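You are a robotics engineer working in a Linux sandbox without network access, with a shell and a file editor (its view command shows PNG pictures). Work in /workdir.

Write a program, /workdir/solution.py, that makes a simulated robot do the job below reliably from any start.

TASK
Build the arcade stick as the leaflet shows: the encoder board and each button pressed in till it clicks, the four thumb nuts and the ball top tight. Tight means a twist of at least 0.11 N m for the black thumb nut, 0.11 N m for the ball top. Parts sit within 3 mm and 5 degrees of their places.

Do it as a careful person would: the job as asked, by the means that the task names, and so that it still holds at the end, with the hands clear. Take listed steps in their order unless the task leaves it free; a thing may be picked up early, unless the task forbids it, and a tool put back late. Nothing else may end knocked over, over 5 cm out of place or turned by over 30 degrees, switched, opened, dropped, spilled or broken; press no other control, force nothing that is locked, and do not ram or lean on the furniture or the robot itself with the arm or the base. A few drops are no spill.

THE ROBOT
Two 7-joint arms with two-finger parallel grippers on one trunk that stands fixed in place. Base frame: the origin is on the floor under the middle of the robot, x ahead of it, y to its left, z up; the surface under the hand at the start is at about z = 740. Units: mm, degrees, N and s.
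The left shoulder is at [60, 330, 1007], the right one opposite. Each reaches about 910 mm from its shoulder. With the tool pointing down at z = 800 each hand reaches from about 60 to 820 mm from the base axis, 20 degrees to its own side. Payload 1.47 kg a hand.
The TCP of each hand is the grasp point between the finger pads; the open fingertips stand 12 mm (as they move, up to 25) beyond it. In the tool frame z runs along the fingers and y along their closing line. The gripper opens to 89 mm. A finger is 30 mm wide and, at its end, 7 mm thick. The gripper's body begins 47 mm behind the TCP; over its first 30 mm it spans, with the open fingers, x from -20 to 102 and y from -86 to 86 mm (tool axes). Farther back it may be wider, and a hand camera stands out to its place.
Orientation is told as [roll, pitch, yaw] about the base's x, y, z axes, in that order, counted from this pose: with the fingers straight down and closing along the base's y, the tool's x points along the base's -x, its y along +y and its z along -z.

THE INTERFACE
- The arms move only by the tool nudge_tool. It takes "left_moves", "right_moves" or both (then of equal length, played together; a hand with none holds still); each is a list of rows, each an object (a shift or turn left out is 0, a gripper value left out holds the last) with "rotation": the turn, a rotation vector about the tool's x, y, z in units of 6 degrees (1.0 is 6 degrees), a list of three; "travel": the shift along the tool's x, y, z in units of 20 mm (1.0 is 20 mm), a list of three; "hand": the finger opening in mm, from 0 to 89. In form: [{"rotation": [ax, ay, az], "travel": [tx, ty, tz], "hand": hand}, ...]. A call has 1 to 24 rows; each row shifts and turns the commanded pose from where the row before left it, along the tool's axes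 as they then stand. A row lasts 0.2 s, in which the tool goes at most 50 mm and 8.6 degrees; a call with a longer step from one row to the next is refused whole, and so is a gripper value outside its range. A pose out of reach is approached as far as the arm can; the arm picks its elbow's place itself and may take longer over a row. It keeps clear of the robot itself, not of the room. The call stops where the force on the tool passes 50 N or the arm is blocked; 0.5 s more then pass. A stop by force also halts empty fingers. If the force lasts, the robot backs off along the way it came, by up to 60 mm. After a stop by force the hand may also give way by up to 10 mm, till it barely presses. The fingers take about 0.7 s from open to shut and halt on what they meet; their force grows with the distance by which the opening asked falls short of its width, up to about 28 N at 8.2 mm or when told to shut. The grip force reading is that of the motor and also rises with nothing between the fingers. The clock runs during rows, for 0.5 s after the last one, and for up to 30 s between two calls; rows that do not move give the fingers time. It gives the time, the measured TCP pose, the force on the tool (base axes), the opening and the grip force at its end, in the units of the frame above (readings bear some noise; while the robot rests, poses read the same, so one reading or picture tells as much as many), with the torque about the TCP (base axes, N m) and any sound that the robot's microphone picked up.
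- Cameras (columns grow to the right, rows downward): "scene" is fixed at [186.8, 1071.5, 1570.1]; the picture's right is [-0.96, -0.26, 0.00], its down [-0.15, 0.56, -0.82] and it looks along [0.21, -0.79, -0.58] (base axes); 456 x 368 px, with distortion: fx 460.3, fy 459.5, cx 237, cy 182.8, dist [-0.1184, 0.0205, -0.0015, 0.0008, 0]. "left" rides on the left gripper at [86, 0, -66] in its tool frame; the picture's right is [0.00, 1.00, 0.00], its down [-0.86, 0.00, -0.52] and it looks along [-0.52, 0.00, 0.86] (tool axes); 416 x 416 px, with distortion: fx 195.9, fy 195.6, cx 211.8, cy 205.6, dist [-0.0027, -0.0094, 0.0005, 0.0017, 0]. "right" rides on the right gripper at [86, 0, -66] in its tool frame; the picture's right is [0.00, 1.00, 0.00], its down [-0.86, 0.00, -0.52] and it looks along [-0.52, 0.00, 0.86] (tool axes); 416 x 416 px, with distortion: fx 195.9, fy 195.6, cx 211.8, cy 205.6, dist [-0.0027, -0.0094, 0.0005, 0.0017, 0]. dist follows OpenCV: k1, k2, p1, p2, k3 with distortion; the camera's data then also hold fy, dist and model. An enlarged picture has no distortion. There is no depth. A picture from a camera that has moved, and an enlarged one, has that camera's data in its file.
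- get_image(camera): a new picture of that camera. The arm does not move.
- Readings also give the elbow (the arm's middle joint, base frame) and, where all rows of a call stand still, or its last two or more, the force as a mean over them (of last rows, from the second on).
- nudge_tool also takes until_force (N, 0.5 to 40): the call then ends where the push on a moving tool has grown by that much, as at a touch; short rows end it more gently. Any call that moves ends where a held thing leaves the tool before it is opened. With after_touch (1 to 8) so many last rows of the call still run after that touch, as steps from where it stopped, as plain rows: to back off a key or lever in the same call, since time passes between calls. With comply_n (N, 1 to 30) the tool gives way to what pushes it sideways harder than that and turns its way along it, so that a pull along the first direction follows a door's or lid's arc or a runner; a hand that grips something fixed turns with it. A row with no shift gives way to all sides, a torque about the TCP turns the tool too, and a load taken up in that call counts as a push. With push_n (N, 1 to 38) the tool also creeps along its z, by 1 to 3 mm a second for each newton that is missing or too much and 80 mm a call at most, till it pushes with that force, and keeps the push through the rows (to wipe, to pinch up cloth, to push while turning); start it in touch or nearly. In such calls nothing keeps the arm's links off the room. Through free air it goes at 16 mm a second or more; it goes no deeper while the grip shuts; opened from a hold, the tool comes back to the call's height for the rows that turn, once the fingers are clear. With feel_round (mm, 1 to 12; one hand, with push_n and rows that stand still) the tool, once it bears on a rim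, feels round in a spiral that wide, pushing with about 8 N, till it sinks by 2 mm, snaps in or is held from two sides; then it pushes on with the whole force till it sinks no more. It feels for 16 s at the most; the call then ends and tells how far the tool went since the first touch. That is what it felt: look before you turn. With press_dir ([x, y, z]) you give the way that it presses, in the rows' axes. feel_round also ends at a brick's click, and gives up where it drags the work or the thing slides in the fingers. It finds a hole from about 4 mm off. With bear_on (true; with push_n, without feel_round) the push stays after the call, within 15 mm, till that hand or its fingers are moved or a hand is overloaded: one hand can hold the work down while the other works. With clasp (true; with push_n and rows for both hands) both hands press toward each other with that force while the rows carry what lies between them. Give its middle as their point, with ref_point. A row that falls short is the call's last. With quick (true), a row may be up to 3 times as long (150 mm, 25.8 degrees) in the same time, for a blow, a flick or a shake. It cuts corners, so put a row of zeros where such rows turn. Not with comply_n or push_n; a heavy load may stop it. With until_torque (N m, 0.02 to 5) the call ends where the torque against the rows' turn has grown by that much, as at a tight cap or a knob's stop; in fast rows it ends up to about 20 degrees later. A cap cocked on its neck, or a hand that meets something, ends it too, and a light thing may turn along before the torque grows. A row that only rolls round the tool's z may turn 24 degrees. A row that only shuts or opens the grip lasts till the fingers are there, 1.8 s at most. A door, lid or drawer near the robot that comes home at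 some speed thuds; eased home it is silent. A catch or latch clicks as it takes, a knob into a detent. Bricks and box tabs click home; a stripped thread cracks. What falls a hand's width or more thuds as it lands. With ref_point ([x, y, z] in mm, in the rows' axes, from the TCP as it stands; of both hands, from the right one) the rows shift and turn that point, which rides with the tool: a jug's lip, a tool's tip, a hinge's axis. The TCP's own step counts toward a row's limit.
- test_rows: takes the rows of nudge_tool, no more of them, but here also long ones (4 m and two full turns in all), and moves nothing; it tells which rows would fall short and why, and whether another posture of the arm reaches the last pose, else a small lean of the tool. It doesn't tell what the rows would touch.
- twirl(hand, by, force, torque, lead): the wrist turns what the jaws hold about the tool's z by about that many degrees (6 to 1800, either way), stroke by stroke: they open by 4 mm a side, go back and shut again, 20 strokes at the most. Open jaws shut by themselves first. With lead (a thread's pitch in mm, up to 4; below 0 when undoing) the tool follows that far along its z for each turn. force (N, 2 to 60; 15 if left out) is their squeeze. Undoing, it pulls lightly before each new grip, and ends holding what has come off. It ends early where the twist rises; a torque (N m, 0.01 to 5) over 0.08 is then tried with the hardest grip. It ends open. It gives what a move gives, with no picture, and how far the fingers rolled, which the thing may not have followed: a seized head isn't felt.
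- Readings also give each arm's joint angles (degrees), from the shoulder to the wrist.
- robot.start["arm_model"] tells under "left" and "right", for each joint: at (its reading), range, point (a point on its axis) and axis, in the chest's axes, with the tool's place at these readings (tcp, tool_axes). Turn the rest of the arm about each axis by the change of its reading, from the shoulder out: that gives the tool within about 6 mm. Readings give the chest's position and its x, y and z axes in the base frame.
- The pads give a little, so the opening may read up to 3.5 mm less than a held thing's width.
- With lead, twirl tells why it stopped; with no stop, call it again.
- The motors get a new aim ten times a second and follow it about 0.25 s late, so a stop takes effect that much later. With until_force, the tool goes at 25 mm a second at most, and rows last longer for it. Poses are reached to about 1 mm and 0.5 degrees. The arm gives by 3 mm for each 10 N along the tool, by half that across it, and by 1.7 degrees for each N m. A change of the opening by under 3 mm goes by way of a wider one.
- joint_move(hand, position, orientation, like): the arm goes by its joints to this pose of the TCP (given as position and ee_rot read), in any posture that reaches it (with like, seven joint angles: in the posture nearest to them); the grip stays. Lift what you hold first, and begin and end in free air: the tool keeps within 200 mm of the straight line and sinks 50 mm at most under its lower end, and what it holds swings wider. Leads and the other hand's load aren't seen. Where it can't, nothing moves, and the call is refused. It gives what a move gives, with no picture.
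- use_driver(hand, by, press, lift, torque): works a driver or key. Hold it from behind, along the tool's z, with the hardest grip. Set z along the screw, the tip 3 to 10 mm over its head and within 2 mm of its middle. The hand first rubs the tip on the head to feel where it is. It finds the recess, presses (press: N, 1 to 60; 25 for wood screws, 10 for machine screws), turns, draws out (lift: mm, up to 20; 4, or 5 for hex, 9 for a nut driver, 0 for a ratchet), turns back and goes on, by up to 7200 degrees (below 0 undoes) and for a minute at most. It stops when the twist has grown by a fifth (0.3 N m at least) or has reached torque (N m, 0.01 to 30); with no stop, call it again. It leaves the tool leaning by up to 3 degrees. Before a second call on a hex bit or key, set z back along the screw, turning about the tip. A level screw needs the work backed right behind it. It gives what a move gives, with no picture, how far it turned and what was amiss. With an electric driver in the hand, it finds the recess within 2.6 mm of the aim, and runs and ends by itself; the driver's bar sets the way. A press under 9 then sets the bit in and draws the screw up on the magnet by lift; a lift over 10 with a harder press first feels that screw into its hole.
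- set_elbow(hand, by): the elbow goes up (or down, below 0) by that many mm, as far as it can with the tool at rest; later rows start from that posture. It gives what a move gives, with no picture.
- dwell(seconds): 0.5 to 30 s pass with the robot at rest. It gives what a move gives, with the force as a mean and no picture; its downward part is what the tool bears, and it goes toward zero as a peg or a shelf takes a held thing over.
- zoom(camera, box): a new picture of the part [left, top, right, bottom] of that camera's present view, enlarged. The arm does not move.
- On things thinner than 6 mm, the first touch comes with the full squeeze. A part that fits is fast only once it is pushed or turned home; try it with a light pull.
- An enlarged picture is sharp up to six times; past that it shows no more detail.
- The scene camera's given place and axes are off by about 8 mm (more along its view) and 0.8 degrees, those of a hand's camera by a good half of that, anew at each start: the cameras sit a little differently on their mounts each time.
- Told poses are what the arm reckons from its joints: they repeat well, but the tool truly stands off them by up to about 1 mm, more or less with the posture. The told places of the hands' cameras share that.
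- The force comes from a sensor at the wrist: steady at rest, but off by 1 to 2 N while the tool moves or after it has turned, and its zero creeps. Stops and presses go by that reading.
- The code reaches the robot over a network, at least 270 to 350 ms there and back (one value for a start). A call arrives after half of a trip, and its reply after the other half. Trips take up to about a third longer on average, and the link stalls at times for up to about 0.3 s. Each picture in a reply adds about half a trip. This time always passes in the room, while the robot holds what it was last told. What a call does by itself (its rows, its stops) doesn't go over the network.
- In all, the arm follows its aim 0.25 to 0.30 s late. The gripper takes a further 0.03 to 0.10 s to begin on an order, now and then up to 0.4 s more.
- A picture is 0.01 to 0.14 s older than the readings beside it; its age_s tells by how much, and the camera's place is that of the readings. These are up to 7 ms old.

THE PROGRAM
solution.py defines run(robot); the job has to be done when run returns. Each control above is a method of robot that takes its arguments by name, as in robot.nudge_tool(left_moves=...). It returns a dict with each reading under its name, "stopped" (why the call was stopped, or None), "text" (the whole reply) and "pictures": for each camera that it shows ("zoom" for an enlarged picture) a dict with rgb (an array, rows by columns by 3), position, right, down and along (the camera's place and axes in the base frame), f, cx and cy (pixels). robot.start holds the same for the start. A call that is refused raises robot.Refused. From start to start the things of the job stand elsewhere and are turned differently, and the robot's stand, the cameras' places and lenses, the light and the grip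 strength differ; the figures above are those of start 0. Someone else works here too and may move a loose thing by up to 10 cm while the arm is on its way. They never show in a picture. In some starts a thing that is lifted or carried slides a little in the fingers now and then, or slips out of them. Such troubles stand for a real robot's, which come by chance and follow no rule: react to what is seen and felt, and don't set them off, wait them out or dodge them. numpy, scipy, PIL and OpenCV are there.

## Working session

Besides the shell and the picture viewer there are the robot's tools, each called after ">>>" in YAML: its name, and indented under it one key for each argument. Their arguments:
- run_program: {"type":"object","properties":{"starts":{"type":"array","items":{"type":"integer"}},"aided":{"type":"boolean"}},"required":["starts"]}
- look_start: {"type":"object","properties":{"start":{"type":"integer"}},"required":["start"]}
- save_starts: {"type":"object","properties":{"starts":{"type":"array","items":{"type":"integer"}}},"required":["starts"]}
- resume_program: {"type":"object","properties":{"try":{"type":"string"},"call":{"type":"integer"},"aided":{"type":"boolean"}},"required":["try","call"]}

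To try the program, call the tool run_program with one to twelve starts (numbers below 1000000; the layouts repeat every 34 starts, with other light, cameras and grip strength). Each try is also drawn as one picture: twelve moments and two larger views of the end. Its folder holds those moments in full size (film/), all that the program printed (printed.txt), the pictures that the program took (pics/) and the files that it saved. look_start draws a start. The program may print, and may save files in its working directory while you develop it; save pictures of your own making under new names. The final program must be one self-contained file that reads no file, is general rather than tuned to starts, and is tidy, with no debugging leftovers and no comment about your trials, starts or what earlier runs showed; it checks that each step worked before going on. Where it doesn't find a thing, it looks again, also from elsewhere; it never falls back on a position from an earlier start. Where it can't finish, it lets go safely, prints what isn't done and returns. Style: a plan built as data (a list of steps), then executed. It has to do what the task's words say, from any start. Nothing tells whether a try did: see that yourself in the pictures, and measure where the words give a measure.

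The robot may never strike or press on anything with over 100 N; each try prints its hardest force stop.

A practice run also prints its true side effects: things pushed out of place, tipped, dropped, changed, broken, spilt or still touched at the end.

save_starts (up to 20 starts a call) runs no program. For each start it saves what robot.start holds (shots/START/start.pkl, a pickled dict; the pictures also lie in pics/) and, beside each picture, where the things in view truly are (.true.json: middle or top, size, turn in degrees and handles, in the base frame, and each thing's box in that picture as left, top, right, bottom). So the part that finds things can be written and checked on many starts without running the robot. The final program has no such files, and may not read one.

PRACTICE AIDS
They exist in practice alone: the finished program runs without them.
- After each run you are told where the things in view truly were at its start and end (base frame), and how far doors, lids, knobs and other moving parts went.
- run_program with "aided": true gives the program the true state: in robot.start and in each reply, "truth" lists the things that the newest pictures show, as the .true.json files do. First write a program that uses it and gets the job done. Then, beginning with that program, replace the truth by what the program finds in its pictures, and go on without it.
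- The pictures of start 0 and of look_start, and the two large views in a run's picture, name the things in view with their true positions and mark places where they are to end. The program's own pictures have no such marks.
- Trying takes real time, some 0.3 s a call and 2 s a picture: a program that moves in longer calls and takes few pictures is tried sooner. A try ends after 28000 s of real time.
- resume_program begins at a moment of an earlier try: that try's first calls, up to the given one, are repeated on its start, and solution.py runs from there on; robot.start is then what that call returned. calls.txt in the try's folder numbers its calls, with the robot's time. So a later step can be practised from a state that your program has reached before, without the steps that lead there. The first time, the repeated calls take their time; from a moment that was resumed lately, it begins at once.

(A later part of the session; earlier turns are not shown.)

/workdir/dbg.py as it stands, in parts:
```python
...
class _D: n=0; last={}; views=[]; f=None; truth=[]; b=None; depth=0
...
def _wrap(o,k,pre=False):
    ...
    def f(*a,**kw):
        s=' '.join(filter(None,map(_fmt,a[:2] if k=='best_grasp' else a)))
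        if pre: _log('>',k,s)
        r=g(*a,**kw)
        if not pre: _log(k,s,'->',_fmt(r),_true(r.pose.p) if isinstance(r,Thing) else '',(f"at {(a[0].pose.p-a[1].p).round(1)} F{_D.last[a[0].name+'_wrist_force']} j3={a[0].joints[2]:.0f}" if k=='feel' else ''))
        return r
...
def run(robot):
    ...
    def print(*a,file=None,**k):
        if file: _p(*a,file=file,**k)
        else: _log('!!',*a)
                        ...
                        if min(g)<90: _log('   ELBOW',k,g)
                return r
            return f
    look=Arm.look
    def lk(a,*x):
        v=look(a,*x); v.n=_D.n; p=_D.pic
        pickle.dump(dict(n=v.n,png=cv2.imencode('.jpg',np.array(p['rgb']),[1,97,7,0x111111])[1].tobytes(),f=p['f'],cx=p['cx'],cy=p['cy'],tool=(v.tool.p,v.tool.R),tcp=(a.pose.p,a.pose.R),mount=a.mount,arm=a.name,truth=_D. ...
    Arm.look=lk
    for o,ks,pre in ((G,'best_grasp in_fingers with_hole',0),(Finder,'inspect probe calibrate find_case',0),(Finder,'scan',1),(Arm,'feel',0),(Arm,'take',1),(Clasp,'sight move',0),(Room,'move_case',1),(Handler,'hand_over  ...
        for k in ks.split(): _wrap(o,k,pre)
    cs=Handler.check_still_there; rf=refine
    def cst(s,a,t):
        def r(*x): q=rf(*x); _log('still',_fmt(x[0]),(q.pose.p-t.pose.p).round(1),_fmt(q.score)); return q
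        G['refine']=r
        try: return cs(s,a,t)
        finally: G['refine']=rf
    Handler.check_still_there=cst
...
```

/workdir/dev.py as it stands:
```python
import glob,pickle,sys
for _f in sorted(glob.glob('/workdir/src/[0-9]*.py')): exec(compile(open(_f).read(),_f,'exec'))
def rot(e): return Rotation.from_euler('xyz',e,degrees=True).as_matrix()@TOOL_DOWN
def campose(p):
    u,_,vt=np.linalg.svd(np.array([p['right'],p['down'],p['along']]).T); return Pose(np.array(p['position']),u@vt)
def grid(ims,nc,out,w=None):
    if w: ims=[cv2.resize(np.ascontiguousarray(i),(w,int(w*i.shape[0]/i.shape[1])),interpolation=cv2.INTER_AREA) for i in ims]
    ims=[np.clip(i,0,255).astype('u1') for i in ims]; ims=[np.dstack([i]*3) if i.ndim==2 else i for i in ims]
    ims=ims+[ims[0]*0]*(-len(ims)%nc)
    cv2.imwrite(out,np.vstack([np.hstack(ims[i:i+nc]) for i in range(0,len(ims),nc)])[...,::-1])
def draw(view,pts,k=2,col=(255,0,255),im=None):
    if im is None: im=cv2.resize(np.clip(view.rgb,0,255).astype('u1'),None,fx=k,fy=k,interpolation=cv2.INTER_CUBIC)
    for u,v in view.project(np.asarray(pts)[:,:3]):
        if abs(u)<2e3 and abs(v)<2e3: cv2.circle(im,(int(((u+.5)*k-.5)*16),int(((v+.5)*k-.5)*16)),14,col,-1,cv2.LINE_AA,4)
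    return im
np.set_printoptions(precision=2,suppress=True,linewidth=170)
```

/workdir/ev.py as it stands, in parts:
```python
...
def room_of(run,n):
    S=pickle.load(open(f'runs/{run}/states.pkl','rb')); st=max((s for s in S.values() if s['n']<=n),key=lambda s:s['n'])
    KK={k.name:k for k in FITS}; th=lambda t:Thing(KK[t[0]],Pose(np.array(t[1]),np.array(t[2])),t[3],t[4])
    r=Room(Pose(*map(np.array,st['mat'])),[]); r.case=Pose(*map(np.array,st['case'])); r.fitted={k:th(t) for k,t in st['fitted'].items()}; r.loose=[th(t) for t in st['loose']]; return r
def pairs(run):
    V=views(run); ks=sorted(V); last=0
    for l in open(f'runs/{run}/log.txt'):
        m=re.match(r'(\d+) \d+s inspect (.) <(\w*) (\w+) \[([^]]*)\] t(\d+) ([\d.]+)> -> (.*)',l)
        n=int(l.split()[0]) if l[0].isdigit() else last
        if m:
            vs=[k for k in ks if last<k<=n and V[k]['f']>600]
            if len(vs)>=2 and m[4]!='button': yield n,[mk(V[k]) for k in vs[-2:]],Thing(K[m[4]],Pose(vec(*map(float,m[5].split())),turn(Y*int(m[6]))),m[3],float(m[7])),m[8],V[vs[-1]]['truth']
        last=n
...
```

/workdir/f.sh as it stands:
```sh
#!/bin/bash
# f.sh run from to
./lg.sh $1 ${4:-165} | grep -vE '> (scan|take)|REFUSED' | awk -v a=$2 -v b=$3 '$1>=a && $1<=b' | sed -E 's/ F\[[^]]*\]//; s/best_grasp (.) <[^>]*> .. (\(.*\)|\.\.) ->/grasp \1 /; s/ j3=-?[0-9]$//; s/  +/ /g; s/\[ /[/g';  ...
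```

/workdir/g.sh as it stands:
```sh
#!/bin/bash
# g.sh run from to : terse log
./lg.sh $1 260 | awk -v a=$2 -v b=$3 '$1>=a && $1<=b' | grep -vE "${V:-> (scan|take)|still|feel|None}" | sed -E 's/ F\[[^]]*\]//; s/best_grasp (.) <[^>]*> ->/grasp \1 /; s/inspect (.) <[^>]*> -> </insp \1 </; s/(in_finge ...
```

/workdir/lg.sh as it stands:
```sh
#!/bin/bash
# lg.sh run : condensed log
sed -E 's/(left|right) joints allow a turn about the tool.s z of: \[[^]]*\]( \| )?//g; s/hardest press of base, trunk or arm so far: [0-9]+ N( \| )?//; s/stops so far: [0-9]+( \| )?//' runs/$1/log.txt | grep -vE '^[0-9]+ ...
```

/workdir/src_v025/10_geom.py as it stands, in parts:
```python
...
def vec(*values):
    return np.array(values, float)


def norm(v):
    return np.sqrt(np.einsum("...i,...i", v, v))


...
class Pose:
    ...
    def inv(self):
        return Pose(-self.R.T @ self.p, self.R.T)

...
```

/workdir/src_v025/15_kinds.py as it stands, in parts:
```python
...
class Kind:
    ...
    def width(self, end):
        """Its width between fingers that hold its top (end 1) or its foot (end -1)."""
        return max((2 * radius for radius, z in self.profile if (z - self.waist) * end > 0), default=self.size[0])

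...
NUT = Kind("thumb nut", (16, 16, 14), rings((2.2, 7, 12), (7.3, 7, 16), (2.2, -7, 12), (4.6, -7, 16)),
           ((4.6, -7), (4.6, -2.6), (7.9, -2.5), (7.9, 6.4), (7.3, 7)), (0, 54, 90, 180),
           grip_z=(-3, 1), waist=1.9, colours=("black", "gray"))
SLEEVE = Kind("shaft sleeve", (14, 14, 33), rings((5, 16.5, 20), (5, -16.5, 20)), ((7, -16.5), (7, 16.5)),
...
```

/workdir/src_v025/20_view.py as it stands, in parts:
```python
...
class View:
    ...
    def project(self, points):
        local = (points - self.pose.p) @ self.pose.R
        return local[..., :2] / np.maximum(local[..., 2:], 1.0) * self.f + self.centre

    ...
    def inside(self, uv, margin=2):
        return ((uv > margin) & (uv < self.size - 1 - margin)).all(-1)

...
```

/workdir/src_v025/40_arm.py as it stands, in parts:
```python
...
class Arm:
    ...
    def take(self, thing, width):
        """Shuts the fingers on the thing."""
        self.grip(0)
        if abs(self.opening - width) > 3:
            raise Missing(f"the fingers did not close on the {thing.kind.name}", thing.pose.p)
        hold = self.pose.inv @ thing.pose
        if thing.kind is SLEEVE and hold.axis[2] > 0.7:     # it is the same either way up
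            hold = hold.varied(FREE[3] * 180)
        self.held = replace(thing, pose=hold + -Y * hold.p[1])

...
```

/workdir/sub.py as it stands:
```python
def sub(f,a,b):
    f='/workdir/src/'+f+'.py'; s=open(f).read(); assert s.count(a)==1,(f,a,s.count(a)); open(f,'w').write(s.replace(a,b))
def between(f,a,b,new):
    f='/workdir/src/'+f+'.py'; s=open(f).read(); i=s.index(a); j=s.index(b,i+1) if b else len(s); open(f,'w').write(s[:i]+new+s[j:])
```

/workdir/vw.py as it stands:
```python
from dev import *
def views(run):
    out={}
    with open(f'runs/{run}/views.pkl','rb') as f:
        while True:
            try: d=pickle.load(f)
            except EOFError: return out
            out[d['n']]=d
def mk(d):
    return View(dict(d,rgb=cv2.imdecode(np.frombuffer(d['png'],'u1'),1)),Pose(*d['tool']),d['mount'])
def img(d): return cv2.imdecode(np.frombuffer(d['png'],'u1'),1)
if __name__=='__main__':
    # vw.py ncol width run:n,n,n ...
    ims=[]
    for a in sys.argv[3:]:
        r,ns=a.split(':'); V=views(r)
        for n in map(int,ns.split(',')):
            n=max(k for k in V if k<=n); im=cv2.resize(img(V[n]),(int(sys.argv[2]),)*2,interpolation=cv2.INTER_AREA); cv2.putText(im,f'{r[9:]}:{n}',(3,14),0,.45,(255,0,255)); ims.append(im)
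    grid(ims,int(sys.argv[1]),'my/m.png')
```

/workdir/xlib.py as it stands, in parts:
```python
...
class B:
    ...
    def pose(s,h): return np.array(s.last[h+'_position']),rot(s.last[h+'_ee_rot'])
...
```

View /workdir/my/m.png

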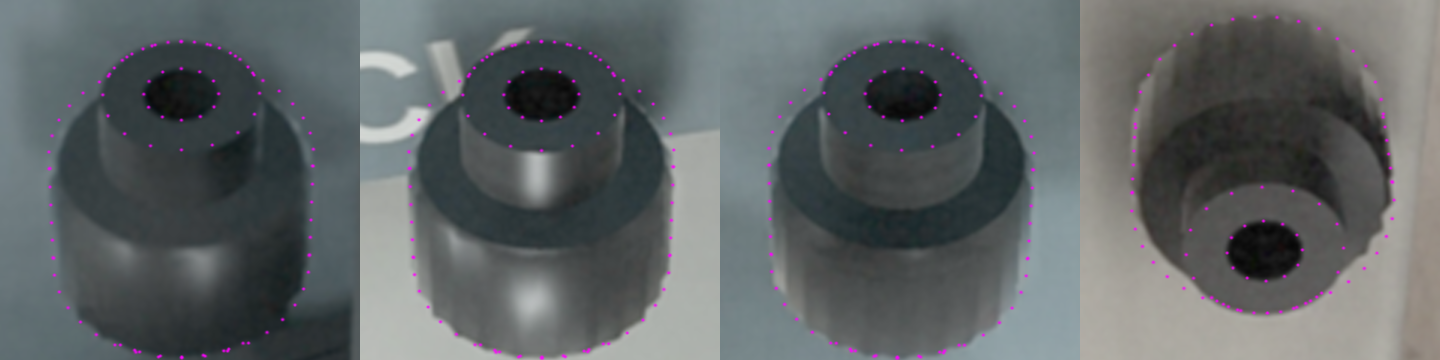

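```bash
cd /workdir; cat > e.py <<'E'
from sub import *
sub('15_kinds','((4.6, -7), (4.6, -2.6), (7.9, -2.5), (7.9, 6.4), (7.3, 7))','((4.6, -7), (4.6, -2.1), (7.5, -2), (7.8, 6.4), (7.3, 7))')
sub('15_kinds','waist=1.9','waist=-1.7')
sub('15_kinds','if (z - self.waist) * end > 0)','if (z - self.waist) * end > 0.6)')
sub('40_arm','if abs(self.opening - width) > 3:','if not -4 < self.opening - width < 3:')
E
python3 e.py; sed -i "s/(Arm,'take',1)/(Arm,'take',0)/; s/ if k=='feel' else ''))/ if k=='feel' else f'o={a[0].opening}' if k=='take' else ''))/" dbg.py;  ./f.sh 025_start5 500 640 200 | grep -E 'inspect|!!|====' | sed -E 's/  +/ /g' | cut -c1-170 | head -30; ./f.sh 025_start5 1150 1660 200 | grep -E 'inspect.*TRUE|!!|====' | sed -E 's/  +/ /g'| cut -c1-170 | head -20; python3 - <<'E'
import sys; sys.argv=['']
from vw import *
V=views('025_start5'); S={}
for n in sorted(V):
    for t in V[n]['truth'] or []:
        if 'small' in t['name']: S.setdefault((tuple(np.round(np.array(t['centre'])/3)*3),t['tilt']),[]).append(n)
for k,v in S.items(): print(np.array(k[0]),k[1],v[:4],v[-1])
E
```

```text
510 1017s ===== fit the blue large button at (-39, 14) cpu 118
517 1028s inspect R <blue large [603.2 -289.3 753.4] t180 0.69> -> <blue large [601.6 -287.7 753.4] t0 0.72> TRUE[button [0.6 0.3 0.4] t0] 
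543 1079s ===== fit the blue large button at (0, 14) cpu 120
547 1084s inspect R <blue large [558.4 42.3 767.2] t82 0.34> -> <blue large [559.5 47.1 764.4] t0 0.31> TRUE[button [-0.5 1.1 0.4] t0] 
565 1128s inspect L <blue large [565.7 53.2 767.2] t82 0.48> -> <blue large [559.6 44.4 764.4] t180 0.35> TRUE[button [-0.4 -1.6 0.4] t0] 
632 1322s !! fit the blue large button at (0, 14): no blue large button is to be found
632 1322s ===== fit the red large button at (-25, -23) cpu 218
636 1331s inspect L <red large [265.6 94.3 764.4] t0 0.85> -> <red large [264.5 93.2 764.4] t0 0.70> TRUE[button [-0.5 0.2 0.4] t0] 
1193 2448s ===== fit the small button at (62, 28) cpu 337
1658 3404s !! fit the small button at (62, 28): no small button is to be found
1658 3404s ===== fit the shaft sleeve at (-4, 78) cpu 599
```

```bash
cd /workdir; ./f.sh 025_start5 30 54 200 | grep scan | cut -c1-60 | tr '\n' ';'; python3 vw.py 4 340 025_start5:545,547,563,565,42,44,46,53
```

```text
(no output)
```

View /workdir/my/m.png

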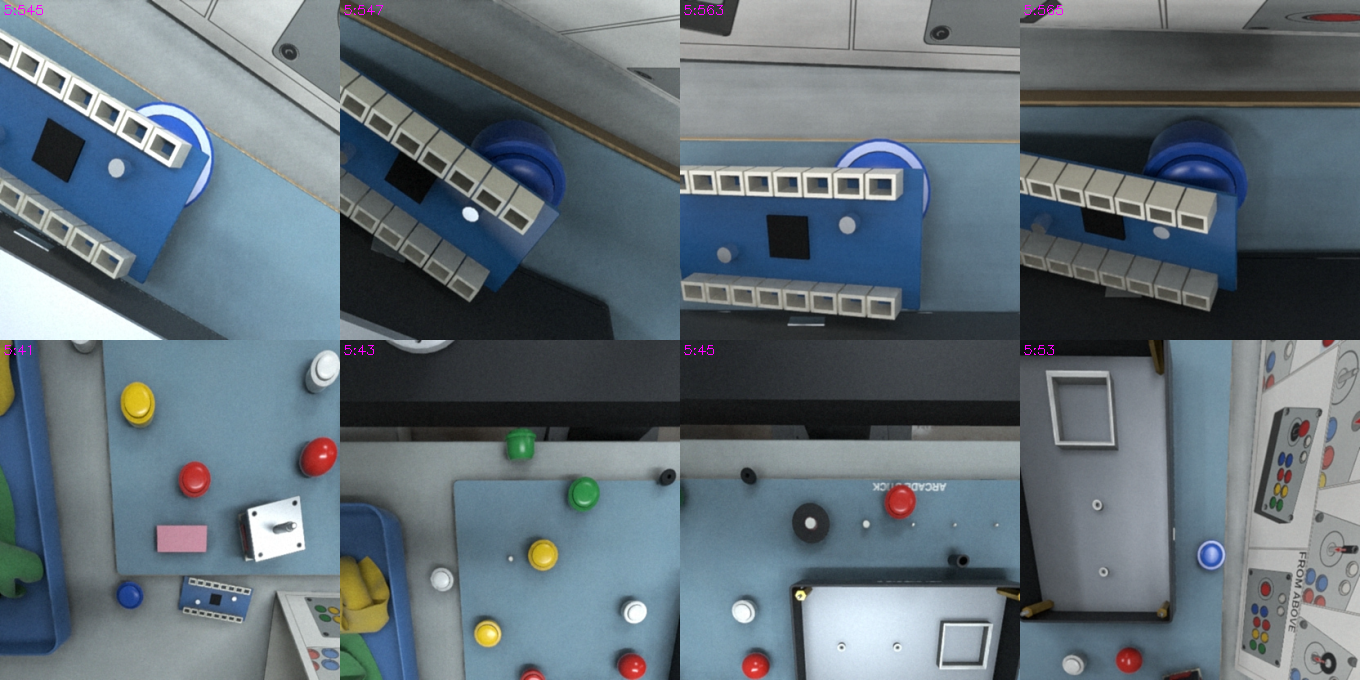

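```bash
cd /workdir; grep -E 'inspect . <\w+ small' runs/025_start5/log.txt | sed -E 's/  +/ /g'| cut -c1-150 | head -12; grep -E '> scan' runs/025_start5/log.txt | awk '$1>1193 && $1<1450 && $6<-300' | cut -c1-60
```

```text
1034 2129s inspect L <white small [387.2 -90. 764.4] t0 0.87> -> <white small [387.7 -91. 764.4] t0 0.77> 
1055 2177s inspect R <white small [ 347.9 -322.3 753.4] t0 0.72> -> <white small [ 347.7 -322.3 753.4] t0 0.81> 
1074 2221s inspect L <gray small [352.1 526.7 753.2] t82 0.56> -> None 
1078 2230s inspect L <white small [591.7 -16.2 753.2] t82 0.56> -> None 
1084 2243s inspect L <white small [557.5 164.8 764.2] t82 0.56> -> <white small [558.3 164.6 764.2] t82 0.58> 
1122 2318s inspect L <white small [351.9 -62.9 764.4] t180 0.85> -> <white small [350.4 -63.4 764.4] t180 0.66> 
1167 2398s inspect L <white small [ 409.9 -151. 764.2] t0 1.00> -> <white small [ 408.3 -151.8 764.4] t0 0.77> 
1195 2451s inspect L <gray small [379.3 526.9 753.2] t82 0.56> -> None 
1199 2458s inspect L <gray small [565.3 64.7 764.2] t82 0.56> -> None 
1203 2466s inspect L <gray small [505.1 526.3 753.2] t82 0.53> -> None 
1205 2472s inspect L <white small [615.5 185.2 753.2] t82 0.53> -> None 
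1209 2477s inspect L <gray small [568.3 97.7 764.2] t82 0.51> -> None 
```

```bash
cd /workdir; V='feel|still|None|move_case|grasp|in_fing' W=150 ./g.sh 025_start5 1028 1195; grep -E 'scan' runs/025_start5/log.txt | awk '$1>1193 && $1<1450' | cut -c1-40 | tr '\n' ';'
```

```text
1029 2119s ===== small button at (62, 62) cpu 319
1034 2129s insp L <white small [387.7 -91. 764.4] t0 0.77> 
1039 2140s > take L <white small [387.7 -91. 764.4] t0 1.00> 27.20
1041 2143s > carry L [494.2 167.5 862.8]y-119.1t0
1042 2149s !! TESTDROP small button
1043 2151s !! small button at (62, 62): the small button has slipped out of the fingers
1043 2151s > recover 
1043 2151s !! at [549. 160. 853.]
1048 2158s > scan 116.98 54.32 290.00
1055 2177s insp R <white small [347.7 -322.3 753.4] t0 0.81> 
1060 2189s > take R <white small [347.7 -322.3 753.4] t0 1.00> 27.20
1062 2192s > carry R [495.5 167.5 863. ]y120.7t0
1063 2198s !! TESTDROP small button
1064 2202s !! small button at (62, 62): the small button has slipped out of the fingers
1064 2202s > recover 
1064 2202s !! at [549. 152. 844.]
1069 2208s > scan 116.73 46.42 290.00
1084 2243s insp L <white small [558.3 164.6 764.2] t82 0.58> 
1090 2257s > take L <white small [558.3 164.6 764.2] t82 1.00> 23.60
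1092 2260s > hand_over L
1092 2260s > carry L [414.1 -94. 816.6]y-90.0t0
1102 2283s > take R <white small [413.7 -109.7 946.9] t90 1.00> 27.20
1106 2292s > set_down R
1106 2292s > carry R [409.5 -151.2 822.2]y-60.0t0
1108 2294s !! TESTDROP high small button [338. -129. 882.]
1109 2297s nudge_tool heard: thud 
1109 2297s !! small button at (62, 62): the small button has slipped out of the fingers
1109 2297s > recover 
1109 2297s !! at [339. -129. 882.]
1114 2303s > scan -95.53 -233.36 290.00
1122 2318s insp L <white small [350.4 -63.4 764.4] t180 0.66> 
1128 2330s > take L <white small [350.4 -63.4 764.4] t180 1.00> 23.60
1130 2334s > hand_over L
1130 2334s > carry L [414.2 -83.8 796.4]y-180.0t0
1145 2360s > take R <white small [414.5 -109.8 946.5] t90 1.00> 27.20
1149 2368s > set_down R
1149 2368s > carry R [409.3 -150.8 821.8]y-60.0t0
1167 2398s insp L <white small [408.3 -151.8 764.4] t0 0.77> 
1172 2409s > take L <white small [408.3 -151.8 764.4] t0 1.00> 27.20
1174 2412s > carry L [494.3 166.1 861.6]y-104.3t0
1188 2441s probe L [494.4 166.5 816.5] 15 3 -> 1.25 
1189 2443s nudge_tool heard: snap 
1193 2448s ===== small button at (62, 28) cpu 337

1408 2872s > scan 0 0 290;1412 2881s > scan 0 -200 290;1414 2885s > scan -170 0 290;1417 2894s > scan 190 0 290;1432 2922s > scan -170 -200 290;1438 2935s > scan 190 -200 290;1445 2954s > scan 0 200 290;1448 2961s > scan -170 200 290;
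```

```bash
cd /workdir; grep -E 'scan' runs/025_start5/log.txt | awk '$1>1448 && $1<1560' | cut -c1-40 | tr '\n' ';'; python3 vw.py 4 340 025_start5:1050,1071,1419,1447
```

```text
1454 2973s > scan 0 -400 290;1457 2981s > scan 190 200 290;1460 2989s > scan -170 -400 290;1466 3001s > scan 190 -400 290;1469 3010s > scan 0 370 290;1480 3035s > scan -170 370 290;1486 3046s > scan 190 370 290;1492 3058s > scan 0 370 290;1522 3114s > scan 190 370 290;1532 3136s > scan -170 370 290;1552 3167s > scan 115 235 350;1554 3170s > scan 0 200 290;1556 3174s > scan -120 235 350;
```

View /workdir/my/m.png

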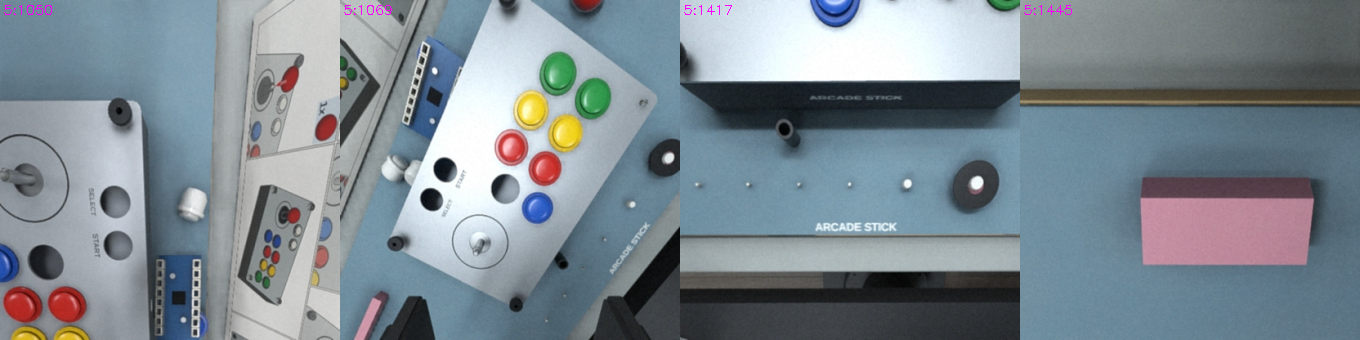

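```bash
cd /workdir; python3 - <<'E'
import sys; sys.argv=['']
from vw import *
V=views('025_start5'); p=vec(535,158,764); ns=[n for n in sorted(V) if n>1072 and mk(V[n]).inside(mk(V[n]).project(p),30) and mk(V[n]).pose.p[0]>480 and mk(V[n]).pose.p[2]>900]
print(ns)
E
grep -E 'inspect . <\w+ \w+ \[ ?5[2-5][0-9]\.?[0-9 ]* +1[3-8]' runs/025_start5/log.txt | awk '$1>1070' | sed -E 's/  +/ /g'| cut -c1-150;  python3 vw.py 4 340 025_start5:1082,1084,1460,1554
```

```text
[1080, 1084, 1233, 1235, 1298, 1420, 1422, 1424, 1432, 1572, 1598, 1600, 1602, 1608, 1610, 1612, 1668, 1785, 1795, 1994]
1084 2243s inspect L <white small [557.5 164.8 764.2] t82 0.56> -> <white small [558.3 164.6 764.2] t82 0.58> 
1235 2529s inspect L <gray small [528.5 154.2 764.2] t82 0.49> -> None 
1424 2910s inspect L <white small [530.2 156.4 764.2] t82 0.50> -> None 
1572 3213s inspect L <white small [534.1 156. 764.4] t0 0.41> -> None 
1602 3277s inspect L <white small [530.1 156.3 764.2] t82 0.48> -> None 
1612 3300s inspect L <white small [530. 157.1 764.2] t82 0.34> -> <gray small [528.2 154.8 764.2] t82 0.32> 
```

View /workdir/my/m.png

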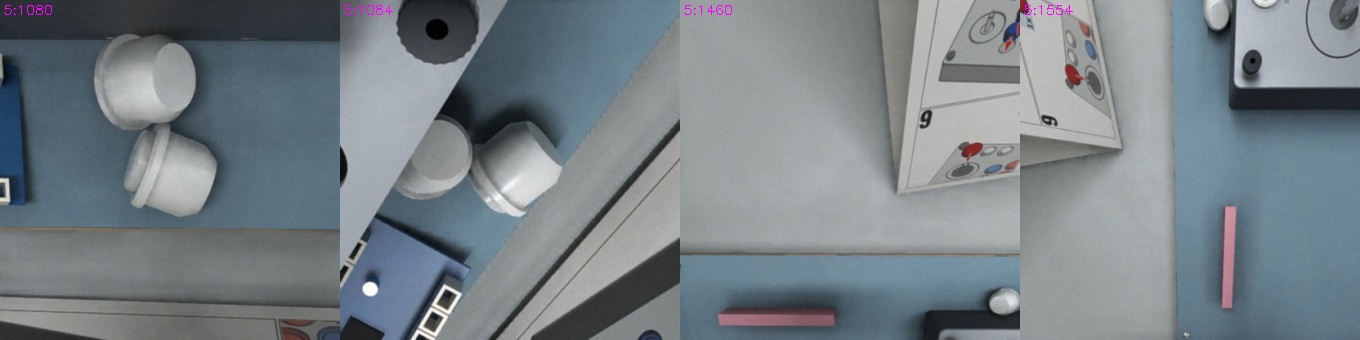

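```bash
cd /workdir; cat > t.py <<'E'
from ev import *
import os
out={}
for run in sorted(r for r in os.listdir('runs') if r.startswith('025')):
    V=views(run); L=open(f'runs/{run}/log.txt').read().split('\n'); room=room_of(run,60)
    for i,l in enumerate(L):
        m=re.match(r'(\d+) \d+s !! TESTDROP (high )?(\w+ \w+)',l)
        if not m: continue
        n=int(m[1]); at=next((x for x in L[i:i+6] if '!! at' in x),None); key=m[3]
        at=room.mat.inv(vec(*map(float,re.findall(r'-?\d+\.',at.split('at')[1])))).round().astype(int) if at else None
        old=[t['centre'] for k in V if k<=n for t in V[k]['truth'] or [] if key in t['name']]
        new=next((t for k in sorted(V) if n<k<n+60 for t in V[k]['truth'] or [] if key in t['name'] and min(norm(vec(*t['centre'])-o) for o in old)>4),None)
        if new: s=f"{room.mat.inv(vec(*new['centre'])).round().astype(int)}t{new['tilt']}"
        else:
            x=next((re.search(r'-> <\w+ '+key.split()[0]+r' \[([^]]*)\] t(\d+)',x) for x in L[i:i+60] if 'inspect' in x and re.search(r'-> <\w+ '+key.split()[0],x)),None)
            s=f"~{room.mat.inv(vec(*map(float,x[1].split()))).round().astype(int)}t{x[2]}" if x else '?'
        out.setdefault(key,[]).append(re.sub(r' +',' ',f"{run[9:]}:{n} {at}->{s}").replace('[ ','['))
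for k,v in out.items(): print(k,':','; '.join(v),'\n')
E
python3 t.py
```

```text
encoder board : 0:67 [88 -192 51]->[93 -225 -47]t0; 10:67 [91 -188 88]->[113 -246 -36]t54; 14:84 [17 -69 48]->[28 -79 -42]t16; 15:66 [121 -244 22]->[144 -266 -48]t46; 2:66 [73 -177 54]->[87 -199 -47]t16; 4:65 [87 -177 59]->[100 -202 -47]t0; 5:67 [89 -41 43]->[114 -31 -35]t21; 6:66 [103 -232 89]->[113 -273 -21]t24; 9:67 [147 -43 82]->[150 -69 -48]t46 

lever unit : 0:139 [42 -117 79]->[54 -163 -9]t0; 0:158 [14 2 67]->[64 -61 -5]t60; 1:97 [17 -46 67]->[53 -87 2]t39; 14:175 [8 -145 67]->[-66 -157 -29]t90; 14:311 [-38 -186 58]->[-56 -158 -29]t90; 15:156 [64 -167 79]->[-5 79 26]t0; 17:134 [-129 -151 54]->[-152 -194 -9]t0; 4:125 [-16 -221 45]->[53 -260 -29]t90; 4:178 [57 -134 79]->[66 -171 -9]t0; 5:189 [78 -181 69]->[85 -205 -9]t0; 5:208 [41 -62 73]->[42 -81 -4]t0; 6:117 [19 19 67]->[46 21 2]t29; 9:257 [-129 -1 67]->[-140 -23 -3]t23 

thumb nut : 12:191 [-96 133 50]->[-126 152 -48]t0; 12:233 [62 158 37]->[23 151 -47]t90; 12:252 [-30 177 13]->[-153 -192 -48]t0; 14:576 [-141 -82 22]->[-188 -39 -47]t90; 14:595 [-119 -151 21]->[-140 -151 -48]t180; 14:618 [-20 -200 11]->[-57 -193 -47]t90; 15:305 [-207 -73 13]->[-209 -10 -59]t180; 15:325 [113 -109 15]->[120 -67 -22]t0; 15:469 [-96 -230 74]->[-117 -198 -47]t90; 15:509 [-35 -238 19]->[-19 -242 -48]t0; 17:237 [-111 77 38]->[-111 30 -48]t0; 17:297 [-79 -157 37]->[-112 -150 -48]t0; 17:352 [-111 -15 38]->[-111 12 -48]t0; 17:422 [-95 -236 74]->[-104 -213 -48]t0; 2:210 None->[-81 138 -47]t90; 2:225 [112 155 12]->[110 -156 -48]t0; 2:246 [73 -157 47]->[110 -156 -48]t0; 4:281 [123 -89 15]->[125 -130 -48]t0; 4:314 [-135 107 14]->[-181 111 -47]t90; 4:338 [-97 -163 16]->[-110 -142 -48]t0; 5:341 [-75 217 13]->[-76 257 -48]t0; 5:360 [-74 210 14]->[-72 117 33]t0; 5:455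 None->[-104 -133 -48]t0; 5:480 [-65 -224 108]->[-157 -315 -47]t90; 9:467 [-111 139 38]->[-110 94 -48]t0; 9:486 [83 -178 19]->[118 -170 -47]t90; 9:505 [-111 86 42]->[-125 74 -48]t0; 9:674 [-91 -257 48]->[-110 -254 -47]t90 

large button : 12:605 [-144 -191 22]->[-147 -256 -39]t82; 12:703 [-49 -252 24]->[-18 -241 -42]t0; 12:723 [120 -55 28]->[132 -116 -39]t82; 12:806 [-110 -269 23]->[15 -24 31]t1; 14:891 [-120 -120 22]->[-121 -162 -42]t0; 14:1026 [-164 -181 23]->[-215 -184 -50]t82; 14:1094 [-25 -321 23]->[-94 -361 -42]t0; 14:1145 [-76 -185 22]->[-39 -203 -42]t0; 15:668 [-38 13 32]->[-70 12 16]t0; 15:784 [24 -399 20]->[32 -425 -53]t0; 15:833 [-118 -120 28]->[-112 -151 -42]t0; 15:921 [14 -75 59]->[12 -125 16]t0; 17:653 [49 -335 24]->[25 -404 -39]t82; 17:702 [-9 -307 19]->[-18 -322 -40]t82; 17:772 [-115 -196 82]->[-167 -188 -39]t146; 17:835 [-50 -182 22]->[-52 -148 -42]t180; 17:854 [-119 -150 30]->[-52 -148 -42]t180; 2:588 [105 -24 52]->[123 -49 -42]t0; 2:610 [15 -24 78]->[42 -34 16]t0; 2:669 [-42 -60 60]->[-72 -58 16]t0; 2:720 [14 -104 50]->[13 -148 -42]t0; 4:554 [-115 -64 51]->[-111 -100 -42]t0; 4:573 [-131 -15 22]->[-137 -74 -39]t82; 4:614 [10 -211 22]->[-150 -77 -40]t82; 4:633 [-120 -135 21]->[-108 -170 -42]t0; 5:704 [-71 -60 53]->[-126 -83 -38]t132; 5:820 [-85 -188 24]->[-110 -173 -42]t180; 5:967 [-30 -191 86]->[12 -425 -53]t0; 9:908 [-160 -231 22]->[-178 -238 -39]t82; 9:927 [-124 -213 71]->[-126 -225 -42]t0; 9:977 [-114 -228 35]->[-122 -238 -42]t0; 9:1091 [-80 -112 41]->[-66 -146 -42]t0; 9:1186 [-93 -211 106]->[-154 -278 -39]t82 

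small button : 12:1006 [118 -19 24]->~[119 -13 -42]t180; 12:1027 [118 -124 31]->~[117 -101 -42]t180; 14:290 [-58 -230 44]->?; 14:725 [-22 -249 23]->?; 15:1063 [115 -34 51]->~[111 -81 -42]t0; 15:1084 [112 -66 38]->~[104 -35 -42]t180; 15:1127 [-85 -263 51]->~[-135 -319 -42]t82; 17:1149 [-121 -250 23]->~[-165 -267 -42]t0; 17:1168 [117 -162 23]->~[77 -178 -42]t0; 2:902 [75 -207 24]->~[-145 -177 -42]t0; 2:923 [118 -35 31]->~[117 -83 -42]t0; 2:989 [-101 -250 56]->~[-94 -219 -42]t82; 4:963 [117 -5 24]->~[131 -123 -42]t82; 4:983 [122 -134 37]->~[143 -125 -42]t82; 5:1042 [117 54 47]->~[-88 -427 -53]t0; 5:1063 [117 46 38]->~[126 59 -42]t82; 5:1108 [-95 -234 76]->~[-83 -168 -42]t180; 9:1326 [169 -268 22]->~[70 -425 -53]t0; 9:1345 [118 -277 22]->~[105 -318 -30]t0 

shaft sleeve : 12:1118 [-79 72 59]->[-135 21 -48]t90; 12:1242 [-109 -140 30]->[-84 -175 -39]t180; 14:1425 [-156 -209 28]->[-114 127 -39]t0; 14:1445 [-96 155 33]->[-114 127 -39]t0; 17:1314 [-101 -238 31]->[-112 -304 -48]t90; 17:1347 [-20 -199 12]->[-57 -251 -48]t90; 2:1082 [-109 -31 30]->[-108 -82 -39]t0; 2:1105 [-106 -66 38]->[-2 77 72]t1; 5:1686 [-49 69 77]->[-72 66 19]t0; 9:1462 [-121 -186 93]->[-122 -213 -39]t0; 9:1481 [-115 101 60]->[-137 43 -48]t90 

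dust washer : 12:1307 [-119 -73 36]->[-141 -100 -41]t38; 14:1494 [-126 153 22]->[-133 106 -50]t13; 17:1445 [-146 -77 7]->[-4 77 57]t0; 2:1167 [-143 -65 8]->[-2 77 57]t1; 4:1103 [-132 75 7]->[-139 17 -50]t12; 9:2167 [-96 -68 50]->[-88 -113 -54]t0 

ball top : 12:1424 [122 -23 37]->~[122 -66 -40]t0; 12:1450 [122 -130 37]->~[121 -114 -38]t0; 15:1277 [-121 149 16]->~[-121 108 -38]t0; 15:1307 [-121 62 15]->~[-120 107 -38]t0; 15:1453 None->~[-23 -191 -38]t0; 17:1580 [-120 38 37]->~[-118 -11 -38]t0; 17:1609 [-118 -42 17]->~[-118 -11 -38]t0; 2:1218 [-120 -118 17]->~[-121 -168 -40]t0; 2:1247 [-47 -189 17]->~[-90 -179 -38]t0; 2:1295 [-92 -185 57]->~[-98 -192 -38]t0; 5:1777 [121 -39 33]->~[87 -242 -38]t157; 5:1880 [-5 -231 17]->~[38 -232 -40]t0; 5:1917 None->~[-24 -188 -40]t0; 5:1973 [-102 -216 101]->~[76 -446 -49]t132; 9:98 [129 -237 16]->? 
```

```bash
cd /workdir; V='> scan|None|move_case|!! at|feel' W=200 ./g.sh 025_start10 496 585 | head -40; grep -hE 'panel.*stopped' runs/025_start{1,6}/log.txt | cut -c1-220
```

```text
496 1283s ===== button panel at (0, 0) cpu 474
501 1292s insp L < button [458.2 345.3 773.6] t0 0.92> TRUE[panel [0.2 0.3 -0.4] t0] 
511 1312s sight [458.2 345.3 773.6]y89.9t0 -> < button [457.8 345.3 774. ] t0 0.58> TRUE[panel [-0.2 0.3 -0. ] t0] 
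516 1324s move [458.2 345.3 773.6]y89.9t0 -3.00 1 -> True 
517 1326s move [458.2 345.3 783.6]y89.9t0 -3.00 2 -> True 
519 1326s sight [458.2 345.3 783.6]y89.9t0 -> < button [458.2 345.5 782.8] t1 0.48> TRUE[panel [0.2 0.5 -0.2] t1] 
520 1328s nudge_tool stopped in row 5 (right hand): the held thing left the tool
520 1328s move [458.2 345.3 869.2]y89.9t0 -3.00 8 -> False 
522 1328s sight [458.2 345.3 806.9]y89.9t0 -> < button [457.9 345.6 805.5] t1 0.47> TRUE[panel [-0.1 0.6 -0.5] t1] 
523 1332s move [458.2 345.3 869.2]y89.9t0 -3.00 8 -> True 
525 1341s move [483.2 52.5 869.2]y0.1t0 -3.00 8 -> True 
527 1341s sight [483.2 52.5 869.2]y0.1t0 -> < button [482.5 54.3 867.7] t2 0.47> TRUE[panel [0.5 0.3 -0.3] t2] 
528 1344s move [483.8 50.6 869.2]y0.9t2 -3.00 2 -> True 
529 1346s move [483.8 50.6 830.8]y0.9t2 -3.00 5 -> True 
531 1346s sight [483.8 50.6 830.8]y0.9t2 -> < button [483.2 52.5 829.6] t0 0.46> TRUE[panel [0.2 0.5 -0.4] t0] 
532 1348s move [483.8 50.6 830.8]y1.0t2 -3.00 2 -> True 
533 1350s move [483.8 50.6 822.5]y1.0t2 -3.00 2 -> True 
534 1352s move [483.8 50.6 814. ]y1.0t2 -3.00 0.70 -> False 
535 1354s move [483.8 50.6 820.5]y1.0t2 -3.00 2 -> True 
536 1355s move [483.2 51.1 814. ]y1.0t2 -3.00 0.70 -> False 
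537 1356s move [483.2 51.1 820.5]y1.0t2 -3.00 2 -> True 
538 1358s move [483.9 49.6 814. ]y1.0t2 -3.00 0.70 -> False 
539 1359s move [483.9 49.6 820.5]y1.0t2 -3.00 2 -> True 
540 1361s move [484.5 51.4 814. ]y1.0t2 -3.00 0.70 -> False 
541 1362s move [484.5 51.4 820.5]y1.0t2 -3.00 2 -> True 
542 1364s move [482.6 50.4 814. ]y1.0t2 -3.00 0.70 -> False 
543 1365s move [482.6 50.4 820.5]y1.0t2 -3.00 2 -> True 
544 1366s move [484.9 49.8 814. ]y1.0t2 -3.00 0.70 -> False 
545 1368s move [484.9 49.8 820.5]y1.0t2 -3.00 2 -> True 
546 1369s move [483.4 52. 814. ]y1.0t2 -3.00 0.70 -> False 
547 1370s move [483.4 52. 820.5]y1.0t2 -3.00 2 -> True 
548 1372s move [483.1 49.2 814. ]y1.0t2 -3.00 0.70 -> False 
549 1373s move [483.1 49.2 820.5]y1.0t2 -3.00 2 -> True 
550 1375s move [485.3 51.1 814. ]y1.0t2 -3.00 0.70 -> False 
551 1377s move [485.3 51.1 820.5]y1.0t2 -3.00 2 -> True 
552 1378s move [482.2 51.2 814. ]y1.0t2 -3.00 0.70 -> False 
553 1380s move [482.2 51.2 820.5]y1.0t2 -3.00 2 -> True 
554 1381s move [484.6 48.9 814. ]y1.0t2 -3.00 0.70 -> False 
555 1382s move [484.6 48.9 820.5]y1.0t2 -3.00 2 -> True 
556 1384s move [484.4 52.4 814. ]y1.0t2 -3.00 0.70 -> False 
263 612s !! fit the button panel at (0, 0): the hands were stopped with the panel: stopped in row 2 (left hand): the held thing left the tool; the commanded pose is now the measured one
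545 1138s !! fit the button panel at (0, 0): the hands were stopped with the panel: stopped in row 3 (left hand): the held thing left the tool; the commanded pose is now the measured one
```

```bash
cd /workdir; V='> scan|None|!! at|feel' W=200 ./g.sh 025_start10 560 580 | head -40; grep -E 'move_case|calibrate' runs/025_start10/log.txt | cut -c1-80 | awk '!s[$5 $6]++' | head; echo; grep -h -E 'sight.* 8[23][0-9]\.' runs/02[45]_*/log.txt | awk '$1<400' | sed -E 's/ +/ /g' | cut -c1-150 | head -30
```

```text
560 1390s move [485.8 50.1 814. ]y1.0t2 -3.00 0.70 -> False 
561 1391s move [485.8 50.1 820.5]y1.0t2 -3.00 2 -> True 
562 1393s move [482.6 52.3 814. ]y1.0t2 -3.00 0.70 -> False 
563 1394s move [482.6 52.3 820.5]y1.0t2 -3.00 2 -> True 
564 1397s move [482.6 52.3 869.2]y1.0t2 -3.00 5 -> True 
565 1402s nudge_tool stopped in row 23 (right hand): the held thing left the tool
565 1402s move [458.2 345.3 869.2]y89.9t0 -3.00 8 -> False 
567 1402s sight [468.7 218.6 867.9]y51.5t1 -> < button [467.5 220. 867.4] t2 0.09> 
568 1406s move [468.7 218.6 868.4]y51.5t1 7.00 1 -> True 
571 1413s !! button panel at (0, 0): the hands were stopped with the panel: stopped in row 23 (right hand): the held thing left the tool
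571 1413s > recover 

20 39s calibrate L -> [483.   55.4 805.6]y-0.1t0  
38 75s calibrate R -> [483.4  54.6 805.8]y0.2t0  
72 188s > move_case [483.1  55.3 805.7]y0.1t0
204 546s > move_case [483.1  55.1 805.7]y0.1t0
278 750s > move_case [482.8  55.2 805.7]y0.1t0
352 949s > move_case [483.3  55.2 805.7]y0.0t0
426 1156s > move_case [483.5  55.2 805.7]y0.1t0
496 1283s > move_case [483.2  52.5 805.7]y0.1t0

147 320s sight [481.9 55.1 831.4]y0.2t1 -> < button [483. 55.4 830.1] t0 0.28> TRUE[panel [1. 0.4 0.1] t0] 
189 403s sight [434.3 154.4 831.8]y1.0t1 -> < button [433.6 155.1 830.1] t0 0.52> TRUE[panel [0.6 0.1 0.1] t0] 
159 347s sight [433.4 54.9 831.3]y0.4t1 -> < button [433.5 56.2 829.9] t1 0.59> TRUE[panel [ 0.5 0.2 -0.1] t1] 
144 321s sight [434. 103.9 829.8]y0.1t1 -> < button [434.2 105.3 830. ] t0 0.52> TRUE[panel [0.2 0.3 0. ] t0] 
162 353s sight [483.6 54.2 830.4]y-0.0t1 -> < button [483.5 54.6 829.6] t0 0.32> TRUE[panel [ 0.5 -0.4 0.6] t0] 
178 380s sight [433.9 103.8 832.3]y1.0t2 -> < button [433.6 105.9 829.5] t0 0.54> TRUE[panel [-0.4 -0.1 0.5] t0] 
147 321s sight [483.9 52.1 830.8]y0.9t0 -> < button [483. 54.3 829.8] t1 0.51> TRUE[panel [-1. 0.3 -0.2] t1] 
213 432s sight [434.5 103.4 831.3]y0.2t0 -> < button [433.7 105.1 829.6] t0 0.42> TRUE[panel [-0.3 1.1 -0.4] t0] 
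146 332s sight [433.9 105.1 830.4]y0.2t0 -> < button [433.5 105.1 830.1] t0 0.46> TRUE[panel [-0.5 0.1 0.1] t0] 
147 328s sight [433.3 54.4 832.5]y-0.0t0 -> < button [433.4 55.3 830.5] t0 0.57> TRUE[panel [0.4 0.3 0.5] t0] 
178 377s sight [481.9 53.9 831.8]y-0.3t1 -> < button [482.5 53.6 829.9] t0 0.41> TRUE[panel [ 0.5 -1.4 -0.1] t0] 
315 680s sight [433.3 54.6 831.7]y-0.1t1 -> < button [432.8 55.4 829.9] t0 0.31> TRUE[panel [-0.2 0.4 -0.1] t0] 
351 728s sight [432.5 56. 824.2]y-0.1t1 -> < button [434. 55.6 823.5] t2 0.31> TRUE[panel [ 0. -0.4 -0.5] t2] 
397 820s sight [432.8 53.7 830. ]y1.0t1 -> < button [433.4 54.6 829.6] t0 0.42> TRUE[panel [ 0.4 -0.4 -0.4] t0] 
235 555s sight [483. 54.3 829.8]y0.2t0 -> < button [482.9 54.7 830.2] t2 0.47> TRUE[panel [-0.1 -0.3 0.2] t2] 
295 670s sight [483.8 55.1 830.7]y-0.0t0 -> < button [483.2 55.6 830.2] t0 0.51> TRUE[panel [ 0.2 -0.4 0.2] t0] 
379 824s sight [482.8 54.8 829.9]y-0.0t0 -> < button [483. 55.1 829.8] t1 0.50> TRUE[panel [-0. 0.1 0.8] t1] 
153 338s sight [482.4 54.1 830. ]y0.1t1 -> < button [483.2 54.8 829.1] t0 0.47> TRUE[panel [ 1.2 -0.2 0.1] t0] 
223 498s sight [434.1 103.8 830.3]y0.4t0 -> < button [433.8 105.1 829.9] t0 0.46> TRUE[panel [-0.2 1.1 0.9] t0] 
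202 463s sight [434.5 104.4 830.1]y0.5t0 -> < button [433.2 105.5 829.1] t1 0.49> TRUE[panel [0.2 0.5 1.1] t1] 
174 372s sight [433.7 103.4 832.1]y0.0t1 -> < button [433.9 104.8 830.3] t0 0.39> TRUE[panel [ 0.9 0.8 -0.7] t0] 
246 508s sight [432.4 103.1 833.4]y0.4t1 -> < button [432.9 105.3 830.4] t0 0.43> TRUE[panel [ 0.9 1.3 -0.6] t0] 
288 615s sight [433.3 104.3 830.4]y0.2t1 -> < button [433. 104.7 830.2] t1 0.39> TRUE[panel [-0. -0.3 0.2] t1] 
276 651s sight [433. 104.1 829.8]y0.4t1 -> < button [432.8 105. 830. ] t1 0.49> TRUE[panel [0.8 0. 0. ] t1] 
353 794s sight [434.2 102.3 831.3]y1.6t1 -> < button [434. 104.8 829.9] t0 0.46> TRUE[panel [-0. -0.2 -0.1] t0] 
```

```bash
cd /workdir; python3 vw.py 4 340 025_start10:496,530,531,571
```

```text
(no output)
```

View /workdir/my/m.png

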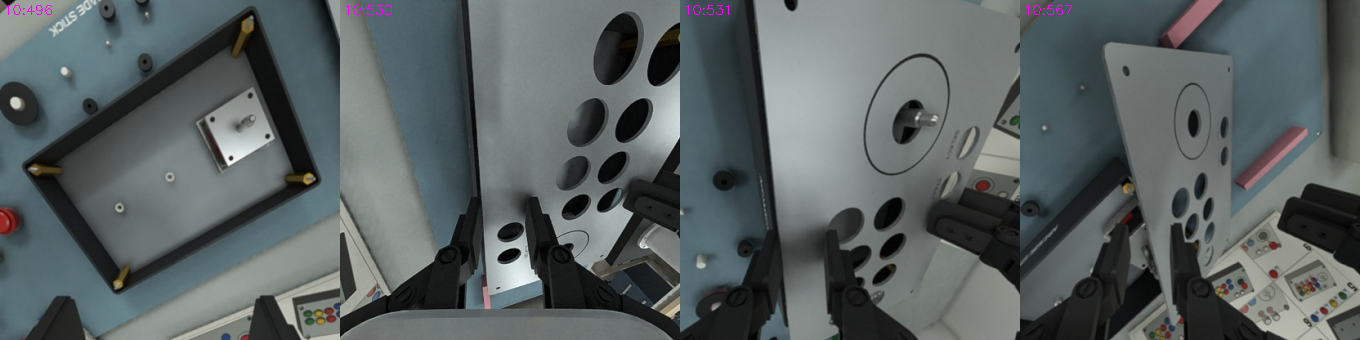

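```bash
cd /workdir; V='> scan|None|!! at|feel' W=160 ./g.sh 025_start1 252 263; V='> scan|None|!! at|feel' W=160 ./g.sh 025_start6 534 545; python3 - <<'E'
import re,glob,numpy as np
for f in sorted(glob.glob('runs/02[45]_*/log.txt')):
    P=[(int(l.split()[0]),np.array(re.search(r'\[([^]]*)\]',l)[1].split(),float)) for l in open(f) if 'move_case' in l]
    j=[f"{b[0]}:{(b[1]-a[1])[:2].round(1)}" for a,b in zip(P,P[1:]) if np.linalg.norm(b[1]-a[1])>1.3]
    if j: print(f[5:17],len(P),*j[:8])
E
```

```text
253 579s sight [483.2 55.1 818.8]y0.1t2 -> < button [482.2 56.1 817.7] t1 0.19> TRUE[panel [-0.8 0.1 -1.3] t4] 
254 583s move [483.2 55.1 869.4]y0.1t2 -3.00 5 -> True 
256 592s move [457.4 345.5 869.4]y90.0t0 -3.00 8 -> True 
257 598s move [457.4 345.5 774.3]y90.0t0 -3.00 4 -> True 
258 601s move [457.4 345.5 774.8]y90.0t0 7.00 1 -> True 
263 612s !! button panel at (0, 0): the hands were stopped with the panel: stopped in row 2 (left hand): the held thing left the tool
263 612s > recover 

534 1122s move [432.9 106. 819.4]y0.1t1 -3.00 2 -> True 
535 1123s nudge_tool stopped in row 3 (right hand): the held thing left the tool
535 1123s move [432.9 106. 869.5]y0.1t1 -3.00 5 -> False 
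537 1123s sight [432.9 106. 821.3]y0.1t1 -> < button [434.5 106. 822. ] t2 0.46> TRUE[panel [0.5 -1. 0. ] t2] 
538 1127s move [432.9 106. 869.5]y0.1t1 -3.00 5 -> True 
539 1128s nudge_tool stopped in row 3 (left hand): the held thing left the tool
539 1128s move [404.3 395. 869.5]y90.6t0 -3.00 8 -> False 
541 1128s sight [432.1 113.8 869.6]y2.5t1 -> < button [432.7 113.8 870.2] t1 0.08> 
542 1132s move [432.1 113.8 870.1]y2.5t1 7.00 1 -> True 
545 1138s !! button panel at (0, 0): the hands were stopped with the panel: stopped in row 3 (left hand): the held thing left the tool
545 1138s > recover 

025_start10/ 8 496:[ 0.1 -2.6]
025_start9/l 41 597:[18.9 -2.3]
```

```bash
cd /workdir; V='> scan|None|!! at|feel' W=160 ./g.sh 025_start1 240 253;  V='> scan|None|!! at|feel' W=160 ./g.sh 025_start6 542 560; grep -c -E 'hand\): the held thing left' runs/02[45]_*/log.txt | cut -c6- | sed 's/.log.txt//' | tr '\n' ' '; python3 vw.py 4 340 025_start6:536,537,540,541
```

```text
240 564s move [482.3 55.1 812.5]y0.1t2 -3.00 0.70 -> False 
241 565s move [482.3 55.1 819. ]y0.1t2 -3.00 2 -> True 
242 567s move [483. 53.7 812.5]y0.1t2 -3.00 0.70 -> False 
243 568s move [483. 53.7 819. ]y0.1t2 -3.00 2 -> True 
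244 569s move [483.6 55.5 812.5]y0.1t2 -3.00 0.70 -> False 
245 570s move [483.6 55.5 819. ]y0.1t2 -3.00 2 -> True 
246 572s move [481.7 54.4 812.5]y0.1t2 -3.00 0.70 -> False 
247 573s move [481.7 54.4 819. ]y0.1t2 -3.00 2 -> True 
248 575s move [484.1 53.9 812.5]y0.1t2 -3.00 0.70 -> False 
249 576s move [484.1 53.9 819. ]y0.1t2 -3.00 2 -> True 
250 578s move [482.5 56. 812.5]y0.1t2 -3.00 0.70 -> False 
251 579s nudge_tool stopped in row 2 (left hand): the held thing left the tool
251 579s move [482.5 56. 819. ]y0.1t2 -3.00 2 -> False 
253 579s sight [483.2 55.1 818.8]y0.1t2 -> < button [482.2 56.1 817.7] t1 0.19> TRUE[panel [-0.8 0.1 -1.3] t4] 

542 1132s move [432.1 113.8 870.1]y2.5t1 7.00 1 -> True 
545 1138s !! button panel at (0, 0): the hands were stopped with the panel: stopped in row 3 (left hand): the held thing left the tool
545 1138s > recover 

024_start11:1 024_start13:1 024_start16:0 024_start21:1 024_start22:0 024_start24:0 024_start28:5 024_start3:0 024_start32:0 024_start33:0 024_start7:0 024_start8:0 025_start0:18 025_start1:20 025_start10:3 025_start12:0 025_start14:1 025_start15:2 025_start17:3 025_start2:0 025_start4:0 025_start5:0 025_start6:5 025_start9:8 
```

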